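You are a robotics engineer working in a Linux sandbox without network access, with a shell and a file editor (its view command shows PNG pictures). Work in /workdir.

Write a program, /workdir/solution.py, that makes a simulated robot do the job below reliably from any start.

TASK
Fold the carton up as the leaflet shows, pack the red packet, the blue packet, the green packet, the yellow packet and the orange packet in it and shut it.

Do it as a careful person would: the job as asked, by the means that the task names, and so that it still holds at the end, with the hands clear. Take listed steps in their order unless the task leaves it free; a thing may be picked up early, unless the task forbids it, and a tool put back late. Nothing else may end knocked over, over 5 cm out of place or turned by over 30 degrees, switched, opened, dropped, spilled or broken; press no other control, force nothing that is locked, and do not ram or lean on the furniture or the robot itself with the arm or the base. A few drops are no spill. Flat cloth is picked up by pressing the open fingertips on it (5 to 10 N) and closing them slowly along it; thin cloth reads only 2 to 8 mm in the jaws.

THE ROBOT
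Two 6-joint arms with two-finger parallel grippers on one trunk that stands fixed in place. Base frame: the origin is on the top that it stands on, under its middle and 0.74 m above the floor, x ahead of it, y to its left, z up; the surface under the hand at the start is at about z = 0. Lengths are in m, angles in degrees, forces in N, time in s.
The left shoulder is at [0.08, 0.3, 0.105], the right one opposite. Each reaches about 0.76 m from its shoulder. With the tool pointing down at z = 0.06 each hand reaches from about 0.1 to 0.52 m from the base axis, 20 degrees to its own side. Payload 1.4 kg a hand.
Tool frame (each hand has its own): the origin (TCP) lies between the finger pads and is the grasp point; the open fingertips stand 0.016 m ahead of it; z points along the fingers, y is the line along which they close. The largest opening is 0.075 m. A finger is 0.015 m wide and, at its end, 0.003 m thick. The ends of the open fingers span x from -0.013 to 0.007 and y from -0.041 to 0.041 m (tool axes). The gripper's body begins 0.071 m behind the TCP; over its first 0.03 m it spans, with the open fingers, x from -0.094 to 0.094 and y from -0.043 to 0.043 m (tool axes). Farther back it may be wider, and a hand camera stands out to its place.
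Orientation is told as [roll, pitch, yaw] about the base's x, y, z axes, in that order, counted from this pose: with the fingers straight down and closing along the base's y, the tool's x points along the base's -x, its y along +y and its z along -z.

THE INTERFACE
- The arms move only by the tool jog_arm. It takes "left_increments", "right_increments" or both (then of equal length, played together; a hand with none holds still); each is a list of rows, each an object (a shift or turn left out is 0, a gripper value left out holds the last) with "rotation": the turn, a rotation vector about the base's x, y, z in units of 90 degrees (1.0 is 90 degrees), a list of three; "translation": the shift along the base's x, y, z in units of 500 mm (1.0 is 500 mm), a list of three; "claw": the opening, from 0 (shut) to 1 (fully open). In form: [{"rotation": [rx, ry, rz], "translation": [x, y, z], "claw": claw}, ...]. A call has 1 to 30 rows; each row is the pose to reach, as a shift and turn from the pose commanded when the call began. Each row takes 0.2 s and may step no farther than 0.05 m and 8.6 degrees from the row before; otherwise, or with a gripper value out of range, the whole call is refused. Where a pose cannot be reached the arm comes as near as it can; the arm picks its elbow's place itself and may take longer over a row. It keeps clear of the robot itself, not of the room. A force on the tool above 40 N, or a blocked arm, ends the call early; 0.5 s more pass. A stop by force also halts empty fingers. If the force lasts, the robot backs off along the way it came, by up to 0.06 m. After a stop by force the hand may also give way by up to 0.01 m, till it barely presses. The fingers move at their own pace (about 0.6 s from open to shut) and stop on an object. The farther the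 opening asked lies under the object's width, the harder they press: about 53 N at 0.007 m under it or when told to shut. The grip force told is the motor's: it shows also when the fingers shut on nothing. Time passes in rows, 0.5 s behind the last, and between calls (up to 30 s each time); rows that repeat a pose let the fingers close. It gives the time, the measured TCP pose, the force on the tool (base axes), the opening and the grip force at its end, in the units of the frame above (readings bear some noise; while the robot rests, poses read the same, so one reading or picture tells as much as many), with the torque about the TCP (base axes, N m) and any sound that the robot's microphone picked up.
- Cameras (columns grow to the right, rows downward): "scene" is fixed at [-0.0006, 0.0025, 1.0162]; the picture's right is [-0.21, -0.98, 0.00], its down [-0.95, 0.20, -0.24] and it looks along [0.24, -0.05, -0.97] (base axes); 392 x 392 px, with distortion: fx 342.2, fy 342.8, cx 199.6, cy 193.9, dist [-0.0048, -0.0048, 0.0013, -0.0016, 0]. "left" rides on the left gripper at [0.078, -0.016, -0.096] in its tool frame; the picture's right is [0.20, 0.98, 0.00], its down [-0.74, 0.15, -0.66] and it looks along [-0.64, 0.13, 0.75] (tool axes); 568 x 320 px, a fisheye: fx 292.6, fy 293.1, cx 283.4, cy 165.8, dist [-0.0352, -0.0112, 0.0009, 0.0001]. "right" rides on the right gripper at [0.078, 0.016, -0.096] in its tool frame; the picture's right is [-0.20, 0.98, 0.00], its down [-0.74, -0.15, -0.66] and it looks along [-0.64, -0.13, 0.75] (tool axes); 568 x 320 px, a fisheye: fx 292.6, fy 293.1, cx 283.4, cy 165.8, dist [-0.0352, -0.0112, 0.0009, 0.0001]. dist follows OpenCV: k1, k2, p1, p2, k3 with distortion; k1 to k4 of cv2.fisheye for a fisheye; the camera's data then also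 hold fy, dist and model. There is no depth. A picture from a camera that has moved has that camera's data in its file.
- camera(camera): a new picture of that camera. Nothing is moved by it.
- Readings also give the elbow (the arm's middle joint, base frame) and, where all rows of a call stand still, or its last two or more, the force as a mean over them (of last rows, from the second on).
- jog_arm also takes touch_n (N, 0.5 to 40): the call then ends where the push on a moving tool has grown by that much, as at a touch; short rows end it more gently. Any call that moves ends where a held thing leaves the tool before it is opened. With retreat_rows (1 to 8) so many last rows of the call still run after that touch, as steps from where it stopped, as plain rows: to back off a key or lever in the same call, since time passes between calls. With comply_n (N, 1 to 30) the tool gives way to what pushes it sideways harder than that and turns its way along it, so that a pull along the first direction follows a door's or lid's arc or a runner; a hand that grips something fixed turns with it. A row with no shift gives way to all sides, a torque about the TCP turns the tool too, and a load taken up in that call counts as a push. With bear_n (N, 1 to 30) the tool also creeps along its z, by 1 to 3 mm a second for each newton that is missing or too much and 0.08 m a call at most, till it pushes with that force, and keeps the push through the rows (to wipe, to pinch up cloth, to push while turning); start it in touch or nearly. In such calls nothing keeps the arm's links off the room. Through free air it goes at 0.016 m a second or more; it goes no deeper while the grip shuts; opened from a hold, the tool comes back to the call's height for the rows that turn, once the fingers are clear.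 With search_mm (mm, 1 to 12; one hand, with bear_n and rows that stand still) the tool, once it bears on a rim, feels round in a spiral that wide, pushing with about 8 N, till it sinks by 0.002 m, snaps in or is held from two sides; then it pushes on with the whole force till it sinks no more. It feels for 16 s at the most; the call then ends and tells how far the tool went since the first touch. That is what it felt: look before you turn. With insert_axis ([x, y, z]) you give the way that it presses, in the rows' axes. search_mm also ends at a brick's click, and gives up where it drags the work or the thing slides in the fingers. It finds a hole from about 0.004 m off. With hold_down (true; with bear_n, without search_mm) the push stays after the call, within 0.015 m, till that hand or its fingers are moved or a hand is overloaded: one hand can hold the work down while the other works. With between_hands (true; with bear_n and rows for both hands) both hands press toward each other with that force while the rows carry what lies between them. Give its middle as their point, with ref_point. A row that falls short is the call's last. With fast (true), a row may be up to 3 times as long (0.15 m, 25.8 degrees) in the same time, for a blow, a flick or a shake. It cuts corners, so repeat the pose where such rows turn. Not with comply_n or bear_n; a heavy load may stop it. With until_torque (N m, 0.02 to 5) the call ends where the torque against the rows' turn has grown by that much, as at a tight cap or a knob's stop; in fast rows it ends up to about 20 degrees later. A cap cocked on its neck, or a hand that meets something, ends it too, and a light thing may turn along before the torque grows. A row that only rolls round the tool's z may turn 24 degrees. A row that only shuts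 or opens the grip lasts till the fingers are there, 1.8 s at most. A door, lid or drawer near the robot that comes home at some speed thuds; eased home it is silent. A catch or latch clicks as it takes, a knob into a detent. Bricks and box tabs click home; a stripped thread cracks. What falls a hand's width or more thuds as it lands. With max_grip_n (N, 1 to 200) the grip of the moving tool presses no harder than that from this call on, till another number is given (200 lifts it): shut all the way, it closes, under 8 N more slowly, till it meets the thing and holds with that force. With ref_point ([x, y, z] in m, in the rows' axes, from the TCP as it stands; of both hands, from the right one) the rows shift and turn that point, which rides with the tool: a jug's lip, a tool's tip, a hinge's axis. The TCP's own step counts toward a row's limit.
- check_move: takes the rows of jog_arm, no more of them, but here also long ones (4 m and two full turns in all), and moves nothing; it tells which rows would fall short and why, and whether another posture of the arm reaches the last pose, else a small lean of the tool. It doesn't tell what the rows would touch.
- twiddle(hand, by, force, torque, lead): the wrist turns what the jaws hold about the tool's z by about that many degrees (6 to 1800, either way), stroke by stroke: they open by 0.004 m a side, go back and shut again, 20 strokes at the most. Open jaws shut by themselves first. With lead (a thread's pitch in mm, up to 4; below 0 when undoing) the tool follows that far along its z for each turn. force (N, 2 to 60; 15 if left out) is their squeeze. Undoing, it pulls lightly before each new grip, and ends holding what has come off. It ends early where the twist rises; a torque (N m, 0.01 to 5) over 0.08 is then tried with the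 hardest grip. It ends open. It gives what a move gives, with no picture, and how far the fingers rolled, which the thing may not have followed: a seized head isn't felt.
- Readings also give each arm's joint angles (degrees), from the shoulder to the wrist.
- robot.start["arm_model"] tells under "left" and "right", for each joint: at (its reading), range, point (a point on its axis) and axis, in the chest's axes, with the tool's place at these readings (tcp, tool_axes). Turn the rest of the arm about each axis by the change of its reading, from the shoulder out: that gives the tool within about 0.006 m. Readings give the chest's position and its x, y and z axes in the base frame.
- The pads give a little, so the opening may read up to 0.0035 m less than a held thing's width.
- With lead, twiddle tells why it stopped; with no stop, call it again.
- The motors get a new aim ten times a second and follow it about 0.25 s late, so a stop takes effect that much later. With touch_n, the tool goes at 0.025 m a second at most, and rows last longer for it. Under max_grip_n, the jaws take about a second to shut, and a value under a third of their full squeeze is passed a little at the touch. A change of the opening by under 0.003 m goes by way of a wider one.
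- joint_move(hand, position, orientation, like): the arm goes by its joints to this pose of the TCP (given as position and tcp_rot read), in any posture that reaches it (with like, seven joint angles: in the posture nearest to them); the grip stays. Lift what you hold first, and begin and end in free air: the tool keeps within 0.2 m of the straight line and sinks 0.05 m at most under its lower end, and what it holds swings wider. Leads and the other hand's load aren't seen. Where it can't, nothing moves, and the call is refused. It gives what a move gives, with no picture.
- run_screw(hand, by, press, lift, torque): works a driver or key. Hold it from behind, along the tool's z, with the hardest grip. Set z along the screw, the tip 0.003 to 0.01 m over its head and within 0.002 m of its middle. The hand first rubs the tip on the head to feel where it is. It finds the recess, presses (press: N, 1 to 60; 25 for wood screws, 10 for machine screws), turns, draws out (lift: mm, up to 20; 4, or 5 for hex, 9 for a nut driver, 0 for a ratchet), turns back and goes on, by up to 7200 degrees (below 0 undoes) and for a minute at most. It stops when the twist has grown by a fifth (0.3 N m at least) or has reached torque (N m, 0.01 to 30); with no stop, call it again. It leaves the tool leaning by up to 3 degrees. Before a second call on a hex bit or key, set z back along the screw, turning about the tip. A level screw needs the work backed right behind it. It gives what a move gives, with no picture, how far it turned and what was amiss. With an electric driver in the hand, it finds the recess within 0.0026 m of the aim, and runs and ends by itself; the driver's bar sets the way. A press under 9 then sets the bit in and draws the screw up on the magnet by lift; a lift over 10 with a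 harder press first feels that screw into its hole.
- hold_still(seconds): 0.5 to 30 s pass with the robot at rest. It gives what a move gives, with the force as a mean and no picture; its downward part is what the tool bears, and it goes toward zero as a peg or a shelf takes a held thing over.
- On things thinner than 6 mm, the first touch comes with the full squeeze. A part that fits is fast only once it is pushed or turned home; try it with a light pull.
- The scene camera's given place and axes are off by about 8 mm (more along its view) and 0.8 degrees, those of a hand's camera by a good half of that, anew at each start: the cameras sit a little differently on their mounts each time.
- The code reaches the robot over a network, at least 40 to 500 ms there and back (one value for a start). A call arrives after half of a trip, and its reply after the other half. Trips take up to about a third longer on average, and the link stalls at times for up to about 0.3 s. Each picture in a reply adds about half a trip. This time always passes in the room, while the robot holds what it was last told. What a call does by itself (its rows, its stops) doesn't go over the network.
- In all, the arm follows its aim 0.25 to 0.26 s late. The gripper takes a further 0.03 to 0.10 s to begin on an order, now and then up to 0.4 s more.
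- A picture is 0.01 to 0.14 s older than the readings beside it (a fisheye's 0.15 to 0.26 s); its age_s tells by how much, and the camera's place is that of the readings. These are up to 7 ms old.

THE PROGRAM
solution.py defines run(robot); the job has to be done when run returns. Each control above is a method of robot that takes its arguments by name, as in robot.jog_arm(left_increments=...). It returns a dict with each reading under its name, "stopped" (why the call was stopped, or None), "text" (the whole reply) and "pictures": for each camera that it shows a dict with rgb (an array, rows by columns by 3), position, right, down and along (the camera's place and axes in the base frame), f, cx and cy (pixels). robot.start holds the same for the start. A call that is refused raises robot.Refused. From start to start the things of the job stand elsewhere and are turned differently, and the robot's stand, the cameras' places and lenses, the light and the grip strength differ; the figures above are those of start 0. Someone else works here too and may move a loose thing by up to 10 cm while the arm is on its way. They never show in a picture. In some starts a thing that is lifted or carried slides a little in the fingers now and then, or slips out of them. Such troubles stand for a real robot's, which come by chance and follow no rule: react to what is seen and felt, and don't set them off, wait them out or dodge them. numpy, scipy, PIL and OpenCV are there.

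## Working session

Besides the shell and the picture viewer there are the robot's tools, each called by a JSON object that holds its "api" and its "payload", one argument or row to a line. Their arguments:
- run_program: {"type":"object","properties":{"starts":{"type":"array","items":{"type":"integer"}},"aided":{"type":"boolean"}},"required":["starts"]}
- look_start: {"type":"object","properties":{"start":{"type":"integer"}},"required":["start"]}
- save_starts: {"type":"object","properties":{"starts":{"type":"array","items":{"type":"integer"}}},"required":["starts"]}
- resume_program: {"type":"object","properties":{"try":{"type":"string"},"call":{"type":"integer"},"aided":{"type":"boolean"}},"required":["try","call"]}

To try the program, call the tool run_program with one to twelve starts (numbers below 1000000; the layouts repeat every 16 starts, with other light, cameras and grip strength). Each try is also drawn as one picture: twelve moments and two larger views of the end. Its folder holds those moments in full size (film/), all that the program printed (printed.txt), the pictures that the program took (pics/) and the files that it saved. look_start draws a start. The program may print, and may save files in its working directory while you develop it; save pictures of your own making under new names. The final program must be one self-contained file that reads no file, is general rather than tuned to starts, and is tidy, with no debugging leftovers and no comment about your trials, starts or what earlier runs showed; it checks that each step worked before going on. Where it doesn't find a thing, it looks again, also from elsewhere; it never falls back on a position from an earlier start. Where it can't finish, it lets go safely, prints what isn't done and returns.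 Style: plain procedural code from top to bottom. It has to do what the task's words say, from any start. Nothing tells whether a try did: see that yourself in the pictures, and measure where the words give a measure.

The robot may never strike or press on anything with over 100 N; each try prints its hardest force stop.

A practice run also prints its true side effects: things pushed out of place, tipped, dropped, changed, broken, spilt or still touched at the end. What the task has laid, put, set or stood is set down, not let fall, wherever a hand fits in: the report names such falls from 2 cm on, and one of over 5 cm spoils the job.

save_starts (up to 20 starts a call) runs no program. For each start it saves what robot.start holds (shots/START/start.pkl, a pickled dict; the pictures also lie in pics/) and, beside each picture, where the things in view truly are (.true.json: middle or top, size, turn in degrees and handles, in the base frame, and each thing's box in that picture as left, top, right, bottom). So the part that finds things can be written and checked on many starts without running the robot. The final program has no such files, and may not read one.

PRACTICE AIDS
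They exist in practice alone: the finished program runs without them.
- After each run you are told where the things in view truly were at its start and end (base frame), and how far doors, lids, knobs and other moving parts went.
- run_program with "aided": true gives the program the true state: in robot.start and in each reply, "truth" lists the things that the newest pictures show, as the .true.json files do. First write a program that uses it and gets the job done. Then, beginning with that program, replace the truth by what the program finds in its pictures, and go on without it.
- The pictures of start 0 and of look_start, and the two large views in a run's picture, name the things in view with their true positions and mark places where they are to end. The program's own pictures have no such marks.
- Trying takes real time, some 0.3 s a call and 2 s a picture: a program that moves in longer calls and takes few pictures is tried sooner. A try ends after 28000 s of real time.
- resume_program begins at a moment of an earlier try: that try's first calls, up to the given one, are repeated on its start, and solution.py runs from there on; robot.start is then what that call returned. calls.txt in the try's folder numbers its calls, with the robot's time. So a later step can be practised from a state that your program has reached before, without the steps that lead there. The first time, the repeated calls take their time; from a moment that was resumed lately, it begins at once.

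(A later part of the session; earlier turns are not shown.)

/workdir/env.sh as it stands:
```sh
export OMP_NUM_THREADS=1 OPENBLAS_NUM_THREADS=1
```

{"api": "run_program", "payload": {
  "starts": [500,501,502,503,505,506,507,509,510,512,513,515]
}}

```text
start 500: the program ran to its end; ended at 874 s after 349 calls; force stops 0; side effects: none; picture: runs/082_start500/film.png
truly, at the start (base frame, m): carton middle [0.143, -0.053, 0.002], turned -91.0 degrees; red packet middle [0.266, 0.289, 0.019], turned 107.0 degrees; carton inside top [0.145, -0.053, 0.003], turned -91.0 degrees; blue packet middle [0.336, 0.247, 0.018], turned 107.0 degrees; green packet middle [0.371, 0.321, 0.019], turned 107.0 degrees; yellow packet middle [0.381, -0.293, 0.018], turned -82.0 degrees; orange packet middle [0.308, -0.344, 0.018], turned -82.0 degrees; right order board middle [0.345, -0.319, 0.005], turned -172.0 degrees; left order board middle [0.327, 0.276, 0.005], turned 17.0 degrees; carton right lid wing middle [0.316, -0.166, 0.002], turned to 0.0 degrees (shut 90.0, open 0.0); carton right back ear middle [0.229, -0.174, 0.002], turned to 0.0 degrees (shut 90.0, open 0.0); carton lid flap middle [0.396, -0.059, 0.002], turned to 0.0 degrees (shut 90.0, open 0.0); carton lid middle [0.316, -0.057, 0.002], turned to -0.0 degrees (shut 90.0, open 0.0); carton left lid wing middle [0.322, 0.051, 0.002], turned to 0.0 degrees (shut 90.0, open 0.0); orange t-shirt middle [0.411, 0.579, 0.035], its own corners (two of the hem, then the upper outer ends) [[0.383, 0.545, 0.006], [0.394, 0.603, 0.005], [0.379, 0.665, 0.005], [0.448, 0.531, 0.005]], the middle of its top edge [0.427, 0.635, 0.026], 20% lying open; carton left back ear middle [0.234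, 0.064, 0.002], turned to 0.0 degrees (shut 90.0, open 0.0)
truly, at the end (base frame, m): left order board middle [0.327, 0.276, 0.005], turned 17.0 degrees; right order board middle [0.345, -0.319, 0.005], turned -172.0 degrees; carton wall top middle [0.262, 0.084, 0.047], turned to 80.5 degrees (shut 90.0, open 0.0); carton front wall middle [0.262, 0.087, 0.024], turned to 89.5 degrees (shut 90.0, open 0.0); carton inner wall middle [0.263, 0.08, 0.026], turned to 98.6 degrees (shut 90.0, open 0.0); carton back wall middle [0.278, -0.047, 0.024], turned to 87.4 degrees (shut 90.0, open 0.0); carton lid middle [0.271, 0.014, 0.044], turned to 95.0 degrees (shut 90.0, open 0.0); carton left side middle [0.365, 0.032, 0.024], turned to 90.7 degrees (shut 90.0, open 0.0); carton right side middle [0.174, 0.009, 0.024], turned to 89.6 degrees (shut 90.0, open 0.0); carton right lid wing middle [0.18, 0.005, 0.027], turned to 92.9 degrees (shut 90.0, open 0.0); orange t-shirt middle [0.411, 0.579, 0.035], its own corners (two of the hem, then the upper outer ends) [[0.383, 0.545, 0.006], [0.394, 0.603, 0.005], [0.379, 0.665, 0.005], [0.448, 0.531, 0.005]], the middle of its top edge [0.427, 0.635, 0.026], 20% lying open; blue washing tub middle [0.4, 0.58, 0.035], turned -90.0 degrees; dish cloth middle [0.116, 0.594, 0.0], its own corners [[-0.011, 0.724, 0.001], [-0.016, 0.475, 0.001], [0.237, 0.468, 0.001], [0.241, 0.717, 0.001]], 100% lying open
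truly, parts that move: carton right lid wing turns from 90 (shut) to 0 (open) degrees: 0 at the start, 0 to 157.8 on the way, 92.9 at the end; carton right back ear turns from 90 (shut) to 0 (open) degrees: 0 at the start, -29.2 to 152.7 on the way, 89.6 at the end; carton lid flap turns from 90 (shut) to 0 (open) degrees: 0 at the start, -18.7 to 110.8 on the way, 84.5 at the end; carton lid turns from 90 (shut) to 0 (open) degrees: -0 at the start, -0.8 to 95 on the way, 95 at the end; carton left lid wing turns from 90 (shut) to 0 (open) degrees: 0 at the start, 0 to 158.6 on the way, 93.9 at the end; carton left back ear turns from 90 (shut) to 0 (open) degrees: 0 at the start, -39.1 to 151.3 on the way, 89.5 at the end; carton left side turns from 90 (shut) to 0 (open) degrees: 0 at the start, 0 to 149.4 on the way, 90.7 at the end; carton left front ear turns from 90 (shut) to 0 (open) degrees: -0 at the start, -39.2 to 153.6 on the way, 89.6 at the end
The carton is folded, packed and shut.

start 501: the program ran to its end; ended at 869 s after 371 calls; force stops 0; side effects: none; picture: runs/082_start501/film.png
truly, at the start (base frame, m): carton middle [0.155, -0.106, 0.002], turned -102.0 degrees; red packet middle [0.398, 0.291, 0.019], turned -25.0 degrees; carton inside top [0.157, -0.106, 0.003], turned -102.0 degrees; blue packet middle [0.321, 0.266, 0.018], turned -25.0 degrees; green packet middle [0.352, 0.191, 0.019], turned -25.0 degrees; yellow packet middle [0.243, -0.435, 0.018], turned 124.0 degrees; orange packet middle [0.287, -0.357, 0.018], turned 124.0 degrees; left order board middle [0.348, 0.254, 0.005], turned -115.0 degrees; carton right lid wing middle [0.305, -0.248, 0.002], turned to 0.0 degrees (shut 90.0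, open 0.0); carton lid flap middle [0.403, -0.158, 0.002], turned to 0.0 degrees (shut 90.0, open 0.0); carton lid middle [0.325, -0.141, 0.002], turned to -0.0 degrees (shut 90.0, open 0.0); right order board middle [0.265, -0.396, 0.005], turned 34.0 degrees; carton right back ear middle [0.218, -0.241, 0.002], turned to 0.0 degrees (shut 90.0, open 0.0); carton back wall middle [0.243, -0.124, 0.002], turned to -0.0 degrees (shut 90.0, open 0.0); carton left lid wing middle [0.35, -0.036, 0.002], turned to 0.0 degrees (shut 90.0, open 0.0); orange t-shirt middle [0.411, 0.579, 0.035], its own corners (two of the hem, then the upper outer ends) [[0.383, 0.545, 0.006], [0.394, 0.603, 0.005], [0.379, 0.665, 0.005], [0.448, 0.531, 0.005]], the middle of its top edge [0.427, 0.635, 0.026], 20% lying open
truly, at the end (base frame, m): left order board middle [0.348, 0.254, 0.005], turned -115.0 degrees; right order board middle [0.265, -0.396, 0.005], turned 34.0 degrees; carton wall top middle [0.258, 0.083, 0.047], turned to 81.4 degrees (shut 90.0, open 0.0); carton front wall middle [0.258, 0.086, 0.024], turned to 89.4 degrees (shut 90.0, open 0.0); carton inner wall middle [0.259, 0.079, 0.025], turned to 97.6 degrees (shut 90.0, open 0.0); carton back wall middle [0.274, -0.047, 0.024], turned to 87.4 degrees (shut 90.0, open 0.0); carton lid middle [0.267, 0.013, 0.043], turned to 95.6 degrees (shut 90.0, open 0.0); carton left side middle [0.362, 0.032, 0.024], turned to 89.9 degrees (shut 90.0, open 0.0); carton right side middle [0.17, 0.008, 0.024], turned to 89.8 degrees (shut 90.0, open 0.0); carton right lid wing middle [0.176, 0.003, 0.026], turned to 92.9 degrees (shut 90.0, open 0.0); orange t-shirt middle [0.411, 0.579, 0.035], its own corners (two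 of the hem, then the upper outer ends) [[0.383, 0.545, 0.006], [0.394, 0.603, 0.005], [0.379, 0.665, 0.005], [0.448, 0.531, 0.005]], the middle of its top edge [0.427, 0.635, 0.026], 20% lying open; blue washing tub middle [0.4, 0.58, 0.035], turned -90.0 degrees; dish cloth middle [0.116, 0.594, 0.0], its own corners [[-0.011, 0.724, 0.001], [-0.016, 0.475, 0.001], [0.237, 0.468, 0.001], [0.241, 0.717, 0.001]], 100% lying open; carton leaflet middle [0.622, 0.081, 0.133], turned -87.0 degrees
truly, parts that move: carton right lid wing turns from 90 (shut) to 0 (open) degrees: 0 at the start, 0 to 157.6 on the way, 92.9 at the end; carton lid flap turns from 90 (shut) to 0 (open) degrees: 0 at the start, -19.7 to 114 on the way, 83.9 at the end; carton lid turns from 90 (shut) to 0 (open) degrees: -0 at the start, -1 to 95.6 on the way, 95.6 at the end; carton right back ear turns from 90 (shut) to 0 (open) degrees: 0 at the start, -30.7 to 152.1 on the way, 89.6 at the end; carton back wall turns from 90 (shut) to 0 (open) degrees: -0 at the start, -1 to 90.6 on the way, 87.4 at the end; carton left lid wing turns from 90 (shut) to 0 (open) degrees: 0 at the start, 0 to 159 on the way, 94.1 at the end; carton left side turns from 90 (shut) to 0 (open) degrees: 0 at the start, 0 to 146.7 on the way, 89.9 at the end; carton left back ear turns from 90 (shut) to 0 (open) degrees: 0 at the start, -27.9 to 153.6 on the way, 89.4 at the end
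The carton is folded, packed and shut.

start 502: the program ran to its end; ended at 911 s after 370 calls; force stops 0; side effects: none; picture: runs/082_start502/film.png
truly, at the start (base frame, m): carton middle [0.171, -0.059, 0.002], turned -94.0 degrees; red packet middle [0.337, 0.302, 0.019], turned -28.0 degrees; carton inside top [0.173, -0.06, 0.003], turned -94.0 degrees; blue packet middle [0.259, 0.282, 0.018], turned -28.0 degrees; green packet middle [0.285, 0.205, 0.019], turned -28.0 degrees; yellow packet middle [0.287, -0.288, 0.018], turned 12.0 degrees; orange packet middle [0.343, -0.358, 0.018], turned 12.0 degrees; right order board middle [0.315, -0.323, 0.005], turned -78.0 degrees; left order board middle [0.285, 0.268, 0.005], turned -118.0 degrees; carton right lid wing middle [0.338, -0.181, 0.002], turned to 0.0 degrees (shut 90.0, open 0.0); carton right back ear middle [0.25, -0.185, 0.002], turned to 0.0 degrees (shut 90.0, open 0.0); carton lid flap middle [0.423, -0.079, 0.002], turned to 0.0 degrees (shut 90.0, open 0.0); carton lid middle [0.344, -0.073, 0.002], turned to -0.0 degrees (shut 90.0, open 0.0); carton left lid wing middle [0.355, 0.036, 0.002], turned to 0.0 degrees (shut 90.0, open 0.0); carton right side middle [0.162, -0.178, 0.002], turned to 0.0 degrees (shut 90.0, open 0.0); carton back wall middle [0.26, -0.066, 0.002], turned to -0.0 degrees (shut 90.0, open 0.0)
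truly, at the end (base frame, m): left order board middle [0.285, 0.268, 0.005], turned -118.0 degrees; right order board middle [0.315, -0.323, 0.005], turned -78.0 degrees; carton wall top middle [0.26, 0.089, 0.047], turned to 82.1 degrees (shut 90.0, open 0.0); carton front wall middle [0.26, 0.092, 0.024], turned to 89.4 degrees (shut 90.0, open 0.0); carton inner wall middle [0.261, 0.085, 0.025], turned to 96.9 degrees (shut 90.0, open 0.0); carton back wall middle [0.276, -0.041, 0.024], turned to 87.4 degrees (shut 90.0, open 0.0); carton lid middle [0.269, 0.019, 0.043], turned to 95.6 degrees (shut 90.0, open 0.0); carton left side middle [0.364, 0.038, 0.024], turned to 90.5 degrees (shut 90.0, open 0.0); carton right side middle [0.172, 0.014, 0.024], turned to 89.8 degrees (shut 90.0, open 0.0); carton right lid wing middle [0.178, 0.009, 0.026], turned to 92.2 degrees (shut 90.0, open 0.0); orange t-shirt middle [0.411, 0.579, 0.035], its own corners (two of the hem, then the upper outer ends) [[0.383, 0.545, 0.006], [0.394, 0.603, 0.005], [0.379, 0.665, 0.005], [0.448, 0.531, 0.005]], the middle of its top edge [0.427, 0.635, 0.026], 20% lying open; blue washing tub middle [0.4, 0.58, 0.035], turned -90.0 degrees; dish cloth middle [0.116, 0.594, 0.0], its own corners [[-0.011, 0.724, 0.001], [-0.016, 0.475, 0.001], [0.237, 0.468, 0.001], [0.241, 0.717, 0.001]], 100% lying open; carton leaflet middle [0.595, 0.057, 0.133], turned -104.0 degrees
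truly, parts that move: carton right lid wing turns from 90 (shut) to 0 (open) degrees: 0 at the start, 0 to 156.7 on the way, 92.2 at the end; carton right back ear turns from 90 (shut) to 0 (open) degrees: 0 at the start, -38.3 to 152.3 on the way, 89.6 at the end; carton lid flap turns from 90 (shut) to 0 (open) degrees: 0 at the start, -18 to 111.9 on the way, 83.9 at the end; carton lid turns from 90 (shut) to 0 (open) degrees: -0 at the start, -0.9 to 95.6 on the way, 95.6 at the end; carton left lid wing turns from 90 (shut) to 0 (open) degrees: 0 at the start, 0 to 158.4 on the way, 93.8 at the end; carton right side turns from 90 (shut) to 0 (open) degrees: 0 at the start, 0 to 149.2 on the way, 89.8 at the end; carton back wall turns from 90 (shut) to 0 (open) degrees: -0 at the start, -0.8 to 90.6 on the way, 87.4 at the end; carton left side turns from 90 (shut) to 0 (open) degrees: 0 at the start, 0 to 147.6 on the way, 90.5 at the end
raising the left side wall: the finger slid off the edge
raising the right side wall: the finger slid off the edge
The carton is folded, packed and shut.

start 503: the program ran to its end; ended at 1040 s after 378 calls; force stops 0; side effects: none; picture: runs/082_start503/film.png
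truly, at the start (base frame, m): carton middle [0.213, -0.088, 0.002], turned -56.0 degrees; red packet middle [0.311, 0.195, 0.019], turned -168.0 degrees; carton inside top [0.214, -0.087, 0.003], turned -56.0 degrees; blue packet middle [0.358, 0.261, 0.018], turned -168.0 degrees; green packet middle [0.288, 0.303, 0.019], turned -168.0 degrees; yellow packet middle [0.37, -0.449, 0.018], turned -115.0 degrees; orange packet middle [0.281, -0.452, 0.018], turned -115.0 degrees; left order board middle [0.329, 0.255, 0.005], turned 102.0 degrees; right order board middle [0.326, -0.451, 0.005], turned 155.0 degrees; carton left lid wing middle [0.299, 0.1, 0.002], turned to 0.0 degrees (shut 90.0, open 0.0); carton lid flap middle [0.423, 0.053, 0.002], turned to 0.0 degrees (shut 90.0, open 0.0); carton right front ear middle [0.203, -0.238, 0.002], turned to -0.0 degrees (shut 90.0, open 0.0); orange t-shirt middle [0.411, 0.579, 0.035], its own corners (two of the hem, then the upper outer ends) [[0.383, 0.545, 0.006], [0.394, 0.603, 0.005], [0.379, 0.665, 0.005], [0.448, 0.531, 0.005]], the middle of its top edge [0.427, 0.635, 0.026], 20% lying open; blue washing tub middle [0.4, 0.58, 0.035], turned -90.0 degrees; carton lid middle [0.357, 0.008, 0.002], turned to -0.0 degrees (shut 90.0, open 0.0); carton left back ear middle [0.22, 0.06, 0.002], turned to 0.0 degrees (shut 90.0, open 0.0)
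truly, at the end (base frame, m): carton inside top [0.27, 0.017, 0.003], turned -174.0 degrees; left order board middle [0.329, 0.255, 0.005], turned 102.0 degrees; carton wall top middle [0.263, 0.082, 0.047], turned to 82.8 degrees (shut 90.0, open 0.0); right order board middle [0.326, -0.451, 0.005], turned 155.0 degrees; carton front wall middle [0.263, 0.085, 0.024], turned to 89.4 degrees (shut 90.0, open 0.0); carton inner wall middle [0.264, 0.078, 0.025], turned to 96.4 degrees (shut 90.0, open 0.0); carton lid flap middle [0.264, 0.074, 0.023], turned to 84.3 degrees (shut 90.0, open 0.0); carton back wall middle [0.276, -0.048, 0.024], turned to 87.4 degrees (shut 90.0, open 0.0); carton lid middle [0.27, 0.012, 0.044], turned to 95.1 degrees (shut 90.0, open 0.0); carton left side middle [0.366, 0.029, 0.024], turned to 90.1 degrees (shut 90.0, open 0.0); carton right side middle [0.174, 0.009, 0.024], turned to 89.6 degrees (shut 90.0, open 0.0); carton right lid wing middle [0.179, 0.005, 0.027], turned to 92.1 degrees (shut 90.0, open 0.0); orange t-shirt middle [0.411, 0.579, 0.035], its own corners (two of the hem, then the upper outer ends) [[0.383, 0.545, 0.006], [0.394, 0.603, 0.005], [0.379, 0.665, 0.005], [0.448, 0.531, 0.005]], the middle of its top edge [0.427, 0.635, 0.026], 20% lying open; blue washing tub middle [0.4, 0.58, 0.035], turned -90.0 degrees; dish cloth middle [0.116, 0.594, 0.0], its own corners [[-0.011, 0.724, 0.001], [-0.016, 0.475, 0.001], [0.237, 0.468, 0.001], [0.241, 0.717, 0.001]], 100% lying open; carton leaflet middle [0.63, -0.1, 0.133], turned -94.0 degrees
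truly, parts that move: carton left lid wing turns from 90 (shut) to 0 (open) degrees: 0 at the start, 0 to 157.9 on the way, 93.6 at the end; carton lid flap turns from 90 (shut) to 0 (open) degrees: 0 at the start, -18 to 112.5 on the way, 84.3 at the end; carton right front ear turns from 90 (shut) to 0 (open) degrees: -0 at the start, -29.7 to 152.8 on the way, 89.6 at the end; carton lid turns from 90 (shut) to 0 (open) degrees: -0 at the start, -0.7 to 95.1 on the way, 95.1 at the end; carton left back ear turns from 90 (shut) to 0 (open) degrees: 0 at the start, -29 to 151.8 on the way, 89.4 at the end; carton left side turns from 90 (shut) to 0 (open) degrees: 0 at the start, 0 to 147 on the way, 90.1 at the end; carton right side turns from 90 (shut) to 0 (open) degrees: 0 at the start, 0 to 147.1 on the way, 89.6 at the end; carton back wall turns from 90 (shut) to 0 (open) degrees: -0 at the start, -0.9 to 90.6 on the way, 87.4 at the end
raising the right side wall: stopped in row 28 (left hand): the arm was blocked; the commanded pose is now the measured one
raising the right side wall: stopped in row 29 (left hand): the arm was blocked; the commanded pose is now the measured one
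raising the right side wall: stopped in row 29 (left hand): the arm was blocked; the commanded pose is now the measured one
The carton is folded, packed and shut.

start 505: the program ran to its end; ended at 944 s after 399 calls; force stops 1, the hardest at 40 N; side effects: none; picture: runs/082_start505/film.png
truly, at the start (base frame, m): carton middle [0.186, 0.096, 0.002], turned -120.0 degrees; red packet middle [0.124, 0.522, 0.019], turned 98.0 degrees; blue packet middle [0.187, 0.471, 0.018], turned 98.0 degrees; green packet middle [0.232, 0.538, 0.019], turned 98.0 degrees; yellow packet middle [0.326, -0.287, 0.018], turned 130.0 degrees; orange packet middle [0.361, -0.204, 0.018], turned 130.0 degrees; right order board middle [0.344, -0.246, 0.005], turned 40.0 degrees; carton left back ear middle [0.322, 0.156, 0.002], turned to 0.0 degrees (shut 90.0, open 0.0); carton leaflet middle [0.616, 0.262, 0.133], turned -82.0 degrees; carton left side middle [0.245, 0.2, 0.002], turned to 0.0 degrees (shut 90.0, open 0.0); carton left lid wing middle [0.393, 0.104, 0.002], turned to 0.0 degrees (shut 90.0, open 0.0); carton left front ear middle [0.165, 0.245, 0.002], turned to -0.0 degrees (shut 90.0, open 0.0); carton right lid wing middle [0.286, -0.085, 0.002], turned to 0.0 degrees (shut 90.0, open 0.0); carton lid flap middle [0.406, -0.028, 0.002], turned to 0.0 degrees (shut 90.0, open 0.0); carton back wall middle [0.264, 0.052, 0.002], turned to -0.0 degrees (shut 90.0, open 0.0); carton lid middle [0.337, 0.011, 0.002], turned to -0.0 degrees (shut 90.0, open 0.0)
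truly, at the end (base frame, m): right order board middle [0.348, -0.25, 0.005], turned 38.0 degrees; carton wall top middle [0.265, 0.091, 0.047], turned to 81.6 degrees (shut 90.0, open 0.0); carton front wall middle [0.265, 0.094, 0.024], turned to 89.4 degrees (shut 90.0, open 0.0); carton inner wall middle [0.265, 0.087, 0.025], turned to 97.4 degrees (shut 90.0, open 0.0); left order board middle [0.182, 0.501, 0.005], turned 8.0 degrees; carton back wall middle [0.278, -0.039, 0.024], turned to 87.4 degrees (shut 90.0, open 0.0); carton lid middle [0.272, 0.021, 0.043], turned to 95.6 degrees (shut 90.0, open 0.0); carton left side middle [0.367, 0.038, 0.024], turned to 90.6 degrees (shut 90.0, open 0.0); carton right side middle [0.175, 0.018, 0.024], turned to 89.7 degrees (shut 90.0, open 0.0); carton right lid wing middle [0.182, 0.013, 0.026], turned to 93.6 degrees (shut 90.0, open 0.0); carton leaflet middle [0.616, 0.262, 0.133], turned -82.0 degrees
truly, parts that move: carton left back ear turns from 90 (shut) to 0 (open) degrees: 0 at the start, -31.5 to 151.7 on the way, 89.4 at the end; carton left side turns from 90 (shut) to 0 (open) degrees: 0 at the start, 0 to 147.6 on the way, 90.6 at the end; carton left lid wing turns from 90 (shut) to 0 (open) degrees: 0 at the start, 0 to 159 on the way, 94.1 at the end; carton left front ear turns from 90 (shut) to 0 (open) degrees: -0 at the start, -31.5 to 153.3 on the way, 89.6 at the end; carton right lid wing turns from 90 (shut) to 0 (open) degrees: 0 at the start, 0 to 158.3 on the way, 93.6 at the end; carton lid flap turns from 90 (shut) to 0 (open) degrees: 0 at the start, -19.1 to 119.3 on the way, 84 at the end; carton back wall turns from 90 (shut) to 0 (open) degrees: -0 at the start, -1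 to 90.6 on the way, 87.4 at the end; carton lid turns from 90 (shut) to 0 (open) degrees: -0 at the start, -0.8 to 95.6 on the way, 95.6 at the end
folding the right back ear: stopped in row 24 (left hand): the force on the tool passed its limit at 40 N (the readings are from after the stop); the commanded pose is now the measured one
The carton is folded, packed and shut.

start 506: the program ran to its end; ended at 980 s after 353 calls; force stops 0; side effects: none; picture: runs/082_start506/film.png
truly, at the start (base frame, m): carton middle [0.19, 0.017, 0.002], turned -77.0 degrees; red packet middle [0.299, 0.302, 0.019], turned -140.0 degrees; carton inside top [0.192, 0.017, 0.003], turned -77.0 degrees; blue packet middle [0.31, 0.382, 0.018], turned -140.0 degrees; green packet middle [0.229, 0.386, 0.019], turned -140.0 degrees; yellow packet middle [0.305, -0.281, 0.018], turned 91.0 degrees; orange packet middle [0.384, -0.239, 0.018], turned 91.0 degrees; right order board middle [0.345, -0.26, 0.005], turned 1.0 degrees; left order board middle [0.287, 0.363, 0.005], turned 130.0 degrees; carton left lid wing middle [0.338, 0.161, 0.002], turned to 0.0 degrees (shut 90.0, open 0.0); carton left back ear middle [0.251, 0.152, 0.002], turned to 0.0 degrees (shut 90.0, open 0.0); carton leaflet middle [0.594, 0.134, 0.133], turned -74.0 degrees; carton lid flap middle [0.437, 0.072, 0.002], turned to 0.0 degrees (shut 90.0, open 0.0); carton right back ear middle [0.303, -0.08, 0.002], turned to 0.0 degrees (shut 90.0, open 0.0); carton lid middle [0.359, 0.054, 0.002], turned to -0.0 degrees (shut 90.0, open 0.0); carton right lid wing middle [0.386, -0.051, 0.002], turned to 0.0 degrees (shut 90.0, open 0.0)
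truly, at the end (base frame, m): left order board middle [0.287, 0.363, 0.005], turned 130.0 degrees; right order board middle [0.345, -0.261, 0.005], turned 1.0 degrees; carton wall top middle [0.263, 0.081, 0.047], turned to 81.5 degrees (shut 90.0, open 0.0); carton front wall middle [0.262, 0.084, 0.024], turned to 89.4 degrees (shut 90.0, open 0.0); carton inner wall middle [0.263, 0.077, 0.025], turned to 97.5 degrees (shut 90.0, open 0.0); carton back wall middle [0.276, -0.05, 0.024], turned to 87.4 degrees (shut 90.0, open 0.0); carton lid middle [0.27, 0.01, 0.043], turned to 95.6 degrees (shut 90.0, open 0.0); carton left side middle [0.365, 0.027, 0.024], turned to 90.2 degrees (shut 90.0, open 0.0); carton right side middle [0.173, 0.008, 0.024], turned to 89.8 degrees (shut 90.0, open 0.0); carton right lid wing middle [0.179, 0.003, 0.026], turned to 92.7 degrees (shut 90.0, open 0.0); carton leaflet middle [0.594, 0.134, 0.133], turned -74.0 degrees; orange t-shirt middle [0.411, 0.679, 0.035], its own corners (two of the hem, then the upper outer ends) [[0.383, 0.645, 0.006], [0.394, 0.703, 0.005], [0.379, 0.765, 0.005], [0.448, 0.631, 0.005]], the middle of its top edge [0.427, 0.735, 0.026], 20% lying open; blue washing tub middle [0.4, 0.68, 0.035], turned -90.0 degrees
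truly, parts that move: carton left lid wing turns from 90 (shut) to 0 (open) degrees: 0 at the start, 0 to 157.8 on the way, 93.6 at the end; carton left back ear turns from 90 (shut) to 0 (open) degrees: 0 at the start, -30.2 to 152.2 on the way, 89.4 at the end; carton lid flap turns from 90 (shut) to 0 (open) degrees: 0 at the start, -18.6 to 112.1 on the way, 84 at the end; carton right back ear turns from 90 (shut) to 0 (open) degrees: 0 at the start, -31.3 to 154.5 on the way, 89.6 at the end; carton lid turns from 90 (shut) to 0 (open) degrees: -0 at the start, -0.8 to 95.6 on the way, 95.6 at the end; carton right lid wing turns from 90 (shut) to 0 (open) degrees: 0 at the start, 0 to 157.4 on the way, 92.7 at the end; carton left side turns from 90 (shut) to 0 (open) degrees: 0 at the start, 0 to 147.3 on the way, 90.2 at the end; carton back wall turns from 90 (shut) to 0 (open) degrees: -0 at the start, -0.8 to 90.6 on the way, 87.4 at the end
The carton is folded, packed and shut.

start 507: the program ran to its end; ended at 952 s after 383 calls; force stops 0; side effects: none; picture: runs/082_start507/film.png
truly, at the start (base frame, m): carton middle [0.194, -0.05, 0.002], turned -86.0 degrees; red packet middle [0.275, 0.243, 0.019], turned 123.0 degrees; blue packet middle [0.354, 0.223, 0.018], turned 123.0 degrees; green packet middle [0.367, 0.304, 0.019], turned 123.0 degrees; yellow packet middle [0.346, -0.395, 0.018], turned -164.0 degrees; orange packet middle [0.286, -0.329, 0.018], turned -164.0 degrees; left order board middle [0.338, 0.248, 0.005], turned 33.0 degrees; right order board middle [0.316, -0.362, 0.005], turned 106.0 degrees; carton right lid wing middle [0.376, -0.147, 0.002], turned to 0.0 degrees (shut 90.0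, open 0.0); carton right back ear middle [0.29, -0.163, 0.002], turned to 0.0 degrees (shut 90.0, open 0.0); carton left lid wing middle [0.363, 0.07, 0.002], turned to 0.0 degrees (shut 90.0, open 0.0); carton right side middle [0.201, -0.168, 0.002], turned to 0.0 degrees (shut 90.0, open 0.0); carton left back ear middle [0.275, 0.075, 0.002], turned to 0.0 degrees (shut 90.0, open 0.0); carton leaflet middle [0.64, -0.144, 0.133], turned -87.0 degrees; carton lid middle [0.367, -0.039, 0.002], turned to -0.0 degrees (shut 90.0, open 0.0); carton lid flap middle [0.446, -0.034, 0.002], turned to 0.0 degrees (shut 90.0, open 0.0)
truly, at the end (base frame, m): left order board middle [0.338, 0.249, 0.005], turned 33.0 degrees; right order board middle [0.316, -0.362, 0.005], turned 106.0 degrees; carton wall top middle [0.268, 0.08, 0.047], turned to 81.2 degrees (shut 90.0, open 0.0); carton front wall middle [0.268, 0.083, 0.024], turned to 89.4 degrees (shut 90.0, open 0.0); carton inner wall middle [0.268, 0.076, 0.025], turned to 97.8 degrees (shut 90.0, open 0.0); carton back wall middle [0.284, -0.051, 0.024], turned to 87.4 degrees (shut 90.0, open 0.0); carton lid middle [0.276, 0.01, 0.043], turned to 95.6 degrees (shut 90.0, open 0.0); carton left side middle [0.371, 0.028, 0.024], turned to 90.5 degrees (shut 90.0, open 0.0); carton right side middle [0.18, 0.005, 0.024], turned to 89.7 degrees (shut 90.0, open 0.0); carton right lid wing middle [0.186, 0.0, 0.026], turned to 92.8 degrees (shut 90.0, open 0.0); orange t-shirt middle [0.411, 0.579, 0.035], its own corners (two of the hem, then the upper outer ends) [[0.383, 0.545, 0.006], [0.394, 0.603, 0.005], [0.379, 0.665, 0.005], [0.448, 0.531, 0.005]], the middle of its top edge [0.427, 0.635, 0.026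], 20% lying open; blue washing tub middle [0.4, 0.58, 0.035], turned -90.0 degrees; carton leaflet middle [0.64, -0.144, 0.133], turned -87.0 degrees
truly, parts that move: carton right lid wing turns from 90 (shut) to 0 (open) degrees: 0 at the start, 0 to 157.7 on the way, 92.8 at the end; carton right back ear turns from 90 (shut) to 0 (open) degrees: 0 at the start, -29.9 to 153.7 on the way, 89.7 at the end; carton left lid wing turns from 90 (shut) to 0 (open) degrees: 0 at the start, 0 to 158.1 on the way, 93.5 at the end; carton right side turns from 90 (shut) to 0 (open) degrees: 0 at the start, 0 to 147.2 on the way, 89.7 at the end; carton left back ear turns from 90 (shut) to 0 (open) degrees: 0 at the start, -29.6 to 150.5 on the way, 89.4 at the end; carton lid turns from 90 (shut) to 0 (open) degrees: -0 at the start, -1.2 to 95.6 on the way, 95.6 at the end; carton lid flap turns from 90 (shut) to 0 (open) degrees: 0 at the start, -19.2 to 109.4 on the way, 84 at the end; carton left side turns from 90 (shut) to 0 (open) degrees: 0 at the start, 0 to 147.1 on the way, 90.5 at the end
raising the left side wall: the finger slid off the edge
raising the right side wall: the finger slid off the edge
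raising the right side wall: the finger slid off the edge
The carton is folded, packed and shut.

start 509: the program ran to its end; ended at 880 s after 365 calls; force stops 0; side effects: none; picture: runs/082_start509/film.png
truly, at the start (base frame, m): carton middle [0.177, -0.131, 0.002], turned -98.0 degrees; red packet middle [0.413, 0.19, 0.019], turned -113.0 degrees; carton inside top [0.179, -0.131, 0.003], turned -98.0 degrees; blue packet middle [0.386, 0.267, 0.018], turned -113.0 degrees; green packet middle [0.312, 0.233, 0.019], turned -113.0 degrees; yellow packet middle [0.203, -0.433, 0.018], turned 74.0 degrees; orange packet middle [0.291, -0.418, 0.018], turned 74.0 degrees; left order board middle [0.374, 0.239, 0.005], turned 157.0 degrees; right order board middle [0.247, -0.425, 0.005], turned -16.0 degrees; carton right back ear middle [0.25, -0.26, 0.002], turned to 0.0 degrees (shut 90.0, open 0.0); carton right side middle [0.162, -0.249, 0.002], turned to 0.0 degrees (shut 90.0, open 0.0); orange t-shirt middle [0.411, 0.579, 0.035], its own corners (two of the hem, then the upper outer ends) [[0.383, 0.545, 0.006], [0.394, 0.603, 0.005], [0.379, 0.665, 0.005], [0.448, 0.531, 0.005]], the middle of its top edge [0.427, 0.635, 0.026], 20% lying open; blue washing tub middle [0.4, 0.58, 0.035], turned -90.0 degrees; carton right lid wing middle [0.338, -0.261, 0.002], turned to 0.0 degrees (shut 90.0, open 0.0); carton left back ear middle [0.281, -0.024, 0.002], turned to 0.0 degrees (shut 90.0, open 0.0); carton left lid wing middle [0.366, -0.046, 0.002], turned to 0.0 degrees (shut 90.0, open 0.0)
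truly, at the end (base frame, m): left order board middle [0.375, 0.243, 0.005], turned 157.0 degrees; right order board middle [0.247, -0.425, 0.005], turned -16.0 degrees; carton wall top middle [0.262, 0.088, 0.047], turned to 82.9 degrees (shut 90.0, open 0.0); carton front wall middle [0.262, 0.091, 0.024], turned to 89.4 degrees (shut 90.0, open 0.0); carton inner wall middle [0.263, 0.084, 0.025], turned to 96.2 degrees (shut 90.0, open 0.0); carton back wall middle [0.281, -0.042, 0.024], turned to 87.4 degrees (shut 90.0, open 0.0); carton lid middle [0.273, 0.018, 0.043], turned to 95.6 degrees (shut 90.0, open 0.0); carton left side middle [0.367, 0.039, 0.024], turned to 90.6 degrees (shut 90.0, open 0.0); carton right side middle [0.176, 0.011, 0.024], turned to 89.7 degrees (shut 90.0, open 0.0); carton right lid wing middle [0.182, 0.006, 0.026], turned to 92.5 degrees (shut 90.0, open 0.0); orange t-shirt middle [0.411, 0.579, 0.035], its own corners (two of the hem, then the upper outer ends) [[0.383, 0.545, 0.006], [0.394, 0.603, 0.005], [0.379, 0.665, 0.005], [0.448, 0.531, 0.005]], the middle of its top edge [0.427, 0.635, 0.026], 20% lying open; blue washing tub middle [0.4, 0.58, 0.035], turned -90.0 degrees; dish cloth middle [0.116, 0.594, 0.0], its own corners [[-0.011, 0.724, 0.001], [-0.016, 0.475, 0.001], [0.237, 0.468, 0.001], [0.241, 0.717, 0.001]], 100% lying open
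truly, parts that move: carton right back ear turns from 90 (shut) to 0 (open) degrees: 0 at the start, -27.9 to 153 on the way, 89.6 at the end; carton right side turns from 90 (shut) to 0 (open) degrees: 0 at the start, 0 to 146.7 on the way, 89.7 at the end; carton right lid wing turns from 90 (shut) to 0 (open) degrees: 0 at the start, 0 to 157.1 on the way, 92.5 at the end; carton left back ear turns from 90 (shut) to 0 (open) degrees: 0 at the start, -33.7 to 152.3 on the way, 89.5 at the end; carton left lid wing turns from 90 (shut) to 0 (open) degrees: 0 at the start, 0 to 159.6 on the way, 94.5 at the end; carton left side turns from 90 (shut) to 0 (open) degrees: 0 at the start, 0 to 148.1 on the way, 90.6 at the end; carton left front ear turns from 90 (shut) to 0 (open) degrees: -0 at the start, -33.7 to 153.5 on the way, 89.6 at the end; carton back wall turns from 90 (shut) to 0 (open) degrees: -0 at the start, -1 to 90.6 on the way, 87.4 at the end
The carton is folded, packed and shut.

start 510: the program ran to its end; ended at 966 s after 372 calls; force stops 0; side effects: none; picture: runs/082_start510/film.png
truly, at the start (base frame, m): carton middle [0.174, 0.03, 0.002], turned -79.0 degrees; red packet middle [0.285, 0.284, 0.019], turned -143.0 degrees; carton inside top [0.175, 0.031, 0.003], turned -79.0 degrees; blue packet middle [0.299, 0.364, 0.018], turned -143.0 degrees; green packet middle [0.218, 0.371, 0.019], turned -143.0 degrees; yellow packet middle [0.359, -0.34, 0.018], turned 177.0 degrees; orange packet middle [0.323, -0.258, 0.018], turned 177.0 degrees; right order board middle [0.341, -0.299, 0.005], turned 87.0 degrees; left order board middle [0.276, 0.346, 0.005], turned 127.0 degrees; carton left lid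 wing middle [0.325, 0.172, 0.002], turned to 0.0 degrees (shut 90.0, open 0.0); carton left back ear middle [0.237, 0.165, 0.002], turned to 0.0 degrees (shut 90.0, open 0.0); carton lid flap middle [0.421, 0.081, 0.002], turned to 0.0 degrees (shut 90.0, open 0.0); carton leaflet middle [0.6, 0.142, 0.133], turned -80.0 degrees; carton lid middle [0.343, 0.065, 0.002], turned to -0.0 degrees (shut 90.0, open 0.0); carton right back ear middle [0.284, -0.069, 0.002], turned to 0.0 degrees (shut 90.0, open 0.0); carton right lid wing middle [0.368, -0.041, 0.002], turned to 0.0 degrees (shut 90.0, open 0.0)
truly, at the end (base frame, m): carton inside top [0.259, 0.018, 0.003], turned -173.0 degrees; left order board middle [0.276, 0.346, 0.005], turned 127.0 degrees; right order board middle [0.341, -0.299, 0.005], turned 87.0 degrees; carton wall top middle [0.25, 0.082, 0.047], turned to 82.3 degrees (shut 90.0, open 0.0); carton front wall middle [0.25, 0.086, 0.024], turned to 89.4 degrees (shut 90.0, open 0.0); carton inner wall middle [0.251, 0.079, 0.025], turned to 96.7 degrees (shut 90.0, open 0.0); carton back wall middle [0.267, -0.047, 0.024], turned to 87.9 degrees (shut 90.0, open 0.0); carton lid middle [0.259, 0.013, 0.043], turned to 95.2 degrees (shut 90.0, open 0.0); carton left side middle [0.354, 0.032, 0.024], turned to 91.4 degrees (shut 90.0, open 0.0); carton right side middle [0.162, 0.007, 0.024], turned to 89.7 degrees (shut 90.0, open 0.0); carton right lid wing middle [0.169, 0.003, 0.026], turned to 93.1 degrees (shut 90.0, open 0.0); carton leaflet middle [0.6, 0.142, 0.133], turned -80.0 degrees; orange t-shirt middle [0.411, 0.679, 0.035], its own corners (two of the hem, then the upper outer ends) [[0.383, 0.645, 0.006], [0.394, 0.703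, 0.005], [0.379, 0.765, 0.005], [0.448, 0.631, 0.005]], the middle of its top edge [0.427, 0.735, 0.026], 20% lying open
truly, parts that move: carton left lid wing turns from 90 (shut) to 0 (open) degrees: 0 at the start, 0 to 157.7 on the way, 93.6 at the end; carton left back ear turns from 90 (shut) to 0 (open) degrees: 0 at the start, -37.3 to 152.4 on the way, 90.1 at the end; carton lid flap turns from 90 (shut) to 0 (open) degrees: 0 at the start, -20.1 to 117.5 on the way, 84.6 at the end; carton lid turns from 90 (shut) to 0 (open) degrees: -0 at the start, -0.8 to 95.2 on the way, 95.2 at the end; carton right back ear turns from 90 (shut) to 0 (open) degrees: 0 at the start, -42.2 to 152.7 on the way, 89.4 at the end; carton right lid wing turns from 90 (shut) to 0 (open) degrees: 0 at the start, 0 to 157 on the way, 93.1 at the end; carton back wall turns from 90 (shut) to 0 (open) degrees: -0 at the start, -0.9 to 90.6 on the way, 87.9 at the end; carton left side turns from 90 (shut) to 0 (open) degrees: 0 at the start, 0 to 149 on the way, 91.4 at the end
The carton is folded, packed and shut.

start 512: the program ran to its end; ended at 877 s after 354 calls; force stops 0; side effects: none; picture: runs/082_start512/film.png
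truly, at the start (base frame, m): carton middle [0.17, -0.045, 0.002], turned -119.0 degrees; red packet middle [0.272, 0.208, 0.019], turned 167.0 degrees; carton inside top [0.172, -0.046, 0.003], turned -119.0 degrees; blue packet middle [0.343, 0.248, 0.018], turned 167.0 degrees; green packet middle [0.297, 0.315, 0.019], turned 167.0 degrees; yellow packet middle [0.265, -0.42, 0.018], turned 93.0 degrees; orange packet middle [0.343, -0.375, 0.018], turned 93.0 degrees; left order board middle [0.314, 0.255, 0.005], turned 77.0 degrees; carton lid flap middle [0.391, -0.169, 0.002], turned to 0.0 degrees (shut 90.0, open 0.0); right order board middle [0.304, -0.398, 0.005], turned 3.0 degrees; carton right lid wing middle [0.271, -0.226, 0.002], turned to 0.0 degrees (shut 90.0, open 0.0); carton lid middle [0.322, -0.13, 0.002], turned to -0.0 degrees (shut 90.0, open 0.0); carton back wall middle [0.248, -0.089, 0.002], turned to -0.0 degrees (shut 90.0, open 0.0); carton left lid wing middle [0.377, -0.036, 0.002], turned to 0.0 degrees (shut 90.0, open 0.0); orange t-shirt middle [0.411, 0.579, 0.035], its own corners (two of the hem, then the upper outer ends) [[0.383, 0.545, 0.006], [0.394, 0.603, 0.005], [0.379, 0.665, 0.005], [0.448, 0.531, 0.005]], the middle of its top edge [0.427, 0.635, 0.026], 20% lying open; blue washing tub middle [0.4, 0.58, 0.035], turned -90.0 degrees
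truly, at the end (base frame, m): left order board middle [0.314, 0.255, 0.005], turned 77.0 degrees; right order board middle [0.304, -0.398, 0.005], turned 3.0 degrees; carton wall top middle [0.263, 0.086, 0.047], turned to 83.0 degrees (shut 90.0, open 0.0); carton front wall middle [0.263, 0.089, 0.024], turned to 89.4 degrees (shut 90.0, open 0.0); carton inner wall middle [0.264, 0.082, 0.025], turned to 96.0 degrees (shut 90.0, open 0.0); carton back wall middle [0.276, -0.045, 0.024], turned to 87.4 degrees (shut 90.0, open 0.0); carton lid middle [0.27, 0.015, 0.043], turned to 95.5 degrees (shut 90.0, open 0.0); carton left side middle [0.365, 0.032, 0.024], turned to 90.2 degrees (shut 90.0, open 0.0); carton right side middle [0.173, 0.013, 0.024], turned to 89.7 degrees (shut 90.0, open 0.0); carton right lid wing middle [0.179, 0.008, 0.026], turned to 92.7 degrees (shut 90.0, open 0.0); orange t-shirt middle [0.411, 0.579, 0.035], its own corners (two of the hem, then the upper outer ends) [[0.383, 0.545, 0.006], [0.394, 0.603, 0.005], [0.379, 0.665, 0.005], [0.448, 0.531, 0.005]], the middle of its top edge [0.427, 0.635, 0.026], 20% lying open; blue washing tub middle [0.4, 0.58, 0.035], turned -90.0 degrees; dish cloth middle [0.116, 0.594, 0.0], its own corners [[-0.011, 0.724, 0.001], [-0.016, 0.475, 0.001], [0.237, 0.468, 0.001], [0.241, 0.717, 0.001]], 100% lying open; carton leaflet middle [0.607, 0.024, 0.133], turned -92.0 degrees
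truly, parts that move: carton lid flap turns from 90 (shut) to 0 (open) degrees: 0 at the start, -19.4 to 112.2 on the way, 84.1 at the end; carton right lid wing turns from 90 (shut) to 0 (open) degrees: 0 at the start, 0 to 157.5 on the way, 92.7 at the end; carton lid turns from 90 (shut) to 0 (open) degrees: -0 at the start, -1 to 95.5 on the way, 95.5 at the end; carton back wall turns from 90 (shut) to 0 (open) degrees: -0 at the start, -0.9 to 90.6 on the way, 87.4 at the end; carton left lid wing turns from 90 (shut) to 0 (open) degrees: 0 at the start, 0 to 157.8 on the way, 93.4 at the end; carton left side turns from 90 (shut) to 0 (open) degrees: 0 at the start, 0 to 147.3 on the way, 90.2 at the end; carton left front ear turns from 90 (shut) to 0 (open) degrees: -0 at the start, -30.1 to 152.5 on the way, 89.6 at the end; carton left back ear turns from 90 (shut) to 0 (open) degrees: 0 at the start, -30.1 to 153.2 on the way, 89.5 at the end
raising the right side wall: the finger slid off the edge
The carton is folded, packed and shut.

start 513: the program ran to its end; ended at 828 s after 338 calls; force stops 0; side effects: none; picture: runs/082_start513/film.png
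truly, at the start (base frame, m): carton middle [0.185, -0.067, 0.002], turned -95.0 degrees; red packet middle [0.277, 0.331, 0.019], turned 22.0 degrees; carton inside top [0.187, -0.067, 0.003], turned -95.0 degrees; blue packet middle [0.242, 0.258, 0.018], turned 22.0 degrees; green packet middle [0.318, 0.229, 0.019], turned 22.0 degrees; yellow packet middle [0.325, -0.398, 0.018], turned 168.0 degrees; orange packet middle [0.302, -0.312, 0.018], turned 168.0 degrees; right order board middle [0.314, -0.355, 0.005], turned 78.0 degrees; carton right lid wing middle [0.351, -0.19, 0.002], turned to 0.0 degrees (shut 90.0, open 0.0); left order board middle [0.27, 0.269, 0.005], turned -68.0 degrees; carton right back ear middle [0.263, -0.193, 0.002], turned to 0.0 degrees (shut 90.0, open 0.0); carton lid flap middle [0.437, -0.089, 0.002], turned to 0.0 degrees (shut 90.0, open 0.0); carton lid middle [0.358, -0.082, 0.002], turned to -0.0 degrees (shut 90.0, open 0.0); carton right side middle [0.175, -0.185, 0.002], turned to 0.0 degrees (shut 90.0, open 0.0); carton leaflet middle [0.573, 0.071, 0.133], turned -97.0 degrees; carton back wall middle [0.274, -0.074, 0.002], turned to -0.0 degrees (shut 90.0, open 0.0)
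truly, at the end (base frame, m): left order board middle [0.27, 0.269, 0.005], turned -68.0 degrees; right order board middle [0.314, -0.355, 0.005], turned 78.0 degrees; carton wall top middle [0.263, 0.091, 0.047], turned to 82.4 degrees (shut 90.0, open 0.0); carton front wall middle [0.263, 0.094, 0.024], turned to 89.4 degrees (shut 90.0, open 0.0); carton inner wall middle [0.264, 0.087, 0.025], turned to 96.6 degrees (shut 90.0, open 0.0); carton back wall middle [0.279, -0.039, 0.024], turned to 87.4 degrees (shut 90.0, open 0.0); carton lid middle [0.272, 0.021, 0.043], turned to 95.6 degrees (shut 90.0, open 0.0); carton left side middle [0.367, 0.039, 0.024], turned to 90.5 degrees (shut 90.0, open 0.0); carton right side middle [0.175, 0.017, 0.024], turned to 89.7 degrees (shut 90.0, open 0.0); carton right lid wing middle [0.181, 0.012, 0.026], turned to 92.9 degrees (shut 90.0, open 0.0); orange t-shirt middle [0.411, 0.579, 0.035], its own corners (two of the hem, then the upper outer ends) [[0.383, 0.545, 0.006], [0.394, 0.603, 0.005], [0.379, 0.665, 0.005], [0.448, 0.531, 0.005]], the middle of its top edge [0.427, 0.635, 0.026], 20% lying open; blue washing tub middle [0.4, 0.58, 0.035], turned -90.0 degrees; dish cloth middle [0.116, 0.594, 0.0], its own corners [[-0.011, 0.724, 0.001], [-0.016, 0.475, 0.001], [0.237, 0.468, 0.001], [0.241, 0.717, 0.001]], 100% lying open; grey post middle [0.395, 0.38, -0.162], turned 90.0 degrees; grey post middle [0.395, 0.44, -0.162], turned 90.0 degrees; carton leaflet middle [0.573, 0.071, 0.133], turned -97.0 degrees
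truly, parts that move: carton right lid wing turns from 90 (shut) to 0 (open) degrees: 0 at the start, 0 to 157.8 on the way, 92.9 at the end; carton right back ear turns from 90 (shut) to 0 (open) degrees: 0 at the start, -27.9 to 151.9 on the way, 89.6 at the end; carton lid flap turns from 90 (shut) to 0 (open) degrees: 0 at the start, -18.1 to 112.8 on the way, 84 at the end; carton lid turns from 90 (shut) to 0 (open) degrees: -0 at the start, -1 to 95.6 on the way, 95.6 at the end; carton right side turns from 90 (shut) to 0 (open) degrees: 0 at the start, 0 to 146.5 on the way, 89.7 at the end; carton back wall turns from 90 (shut) to 0 (open) degrees: -0 at the start, -0.9 to 90.6 on the way, 87.4 at the end; carton left back ear turns from 90 (shut) to 0 (open) degrees: 0 at the start, -53.5 to 153.7 on the way, 89.5 at the end; carton left front ear turns from 90 (shut) to 0 (open) degrees: -0 at the start, -53.5 to 153.5 on the way, 89.6 at the end
The carton is folded, packed and shut.

start 515: the program ran to its end; ended at 947 s after 368 calls; force stops 0; side effects: none; picture: runs/082_start515/film.png
truly, at the start (base frame, m): carton middle [0.185, 0.024, 0.002], turned -78.0 degrees; red packet middle [0.404, 0.298, 0.019], turned -106.0 degrees; carton inside top [0.186, 0.024, 0.003], turned -78.0 degrees; blue packet middle [0.368, 0.371, 0.018], turned -106.0 degrees; green packet middle [0.298, 0.329, 0.019], turned -106.0 degrees; yellow packet middle [0.288, -0.279, 0.018], turned -33.0 degrees; orange packet middle [0.277, -0.368, 0.018], turned -33.0 degrees; left order board middle [0.36, 0.342, 0.005], turned 164.0 degrees; right order board middle [0.282, -0.324, 0.005], turned -123.0 degrees; carton left lid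 wing middle [0.334, 0.167, 0.002], turned to 0.0 degrees (shut 90.0, open 0.0); carton left back ear middle [0.247, 0.159, 0.002], turned to 0.0 degrees (shut 90.0, open 0.0); carton lid flap middle [0.432, 0.076, 0.002], turned to 0.0 degrees (shut 90.0, open 0.0); carton lid middle [0.354, 0.06, 0.002], turned to -0.0 degrees (shut 90.0, open 0.0); carton right back ear middle [0.296, -0.074, 0.002], turned to 0.0 degrees (shut 90.0, open 0.0); carton right lid wing middle [0.379, -0.046, 0.002], turned to 0.0 degrees (shut 90.0, open 0.0); carton right side middle [0.209, -0.093, 0.002], turned to 0.0 degrees (shut 90.0, open 0.0)
truly, at the end (base frame, m): right order board middle [0.282, -0.324, 0.005], turned -123.0 degrees; left order board middle [0.36, 0.342, 0.005], turned 164.0 degrees; carton wall top middle [0.268, 0.085, 0.047], turned to 80.4 degrees (shut 90.0, open 0.0); carton front wall middle [0.268, 0.088, 0.024], turned to 89.4 degrees (shut 90.0, open 0.0); carton inner wall middle [0.269, 0.081, 0.026], turned to 98.6 degrees (shut 90.0, open 0.0); carton back wall middle [0.283, -0.046, 0.024], turned to 87.4 degrees (shut 90.0, open 0.0); carton lid middle [0.276, 0.014, 0.043], turned to 95.7 degrees (shut 90.0, open 0.0); carton left side middle [0.371, 0.033, 0.024], turned to 90.1 degrees (shut 90.0, open 0.0); carton right side middle [0.18, 0.01, 0.024], turned to 89.8 degrees (shut 90.0, open 0.0); carton right lid wing middle [0.186, 0.006, 0.026], turned to 92.4 degrees (shut 90.0, open 0.0); orange t-shirt middle [0.411, 0.679, 0.035], its own corners (two of the hem, then the upper outer ends) [[0.383, 0.645, 0.006], [0.394, 0.703, 0.005], [0.379, 0.765, 0.005], [0.448, 0.631, 0.005]], the middle of its top edge [0.427, 0.735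, 0.026], 20% lying open; carton leaflet middle [0.635, -0.063, 0.133], turned -95.0 degrees; blue washing tub middle [0.4, 0.68, 0.035], turned -90.0 degrees
truly, parts that move: carton left lid wing turns from 90 (shut) to 0 (open) degrees: 0 at the start, 0 to 158.6 on the way, 94 at the end; carton left back ear turns from 90 (shut) to 0 (open) degrees: 0 at the start, -38.1 to 152.1 on the way, 89.4 at the end; carton lid flap turns from 90 (shut) to 0 (open) degrees: 0 at the start, -18.5 to 111.1 on the way, 83.9 at the end; carton lid turns from 90 (shut) to 0 (open) degrees: -0 at the start, -0.9 to 95.7 on the way, 95.7 at the end; carton right back ear turns from 90 (shut) to 0 (open) degrees: 0 at the start, -40.5 to 151.3 on the way, 89.6 at the end; carton right lid wing turns from 90 (shut) to 0 (open) degrees: 0 at the start, 0 to 157 on the way, 92.4 at the end; carton right side turns from 90 (shut) to 0 (open) degrees: 0 at the start, 0 to 149.8 on the way, 89.8 at the end; carton back wall turns from 90 (shut) to 0 (open) degrees: -0 at the start, -1 to 90.6 on the way, 87.4 at the end
The carton is folded, packed and shut.
```

```bash
cd /workdir && . ./env.sh; ls runs/082_start503 runs/082_start503/film | head -30 | tr '\n' ' '; ls runs/082_start503/pics | wc -l; ls runs/082_start503/pics | grep png | tail -22 | tr '\n' ' '; echo; grep -n -i -B4 -A2 'blocked' runs/082_start503/calls.txt | cut -c1-160 | head -40; head -3 runs/082_start503/calls.txt | cut -c1-200
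```

```text
runs/082_start503: calls.txt film film.png pics printed.txt solution.py  runs/082_start503/film: 00_0s.png 01_26s.png 02_99s.png 03_132s.png 04_166s.png 05_240s.png 06_318s.png 07_444s.png 08_553s.png 09_690s.png 10_946s.png 11_1040s.png 198
334_left.png 342_left.png 343_right.png 349_right.png 353_right.png 355_right.png 357_right.png 367_right.png 368_left.png 374_right.png 378_right.png 380_right.png 382_right.png 393_right.png 394_left.png 401_right.png 406_left.png 407_right.png 413_left.png 414_right.png 425_left.png 426_right.png 
1 1.1 s hold_still
2 4.8 s jog_arm
3 5.1 s camera
```

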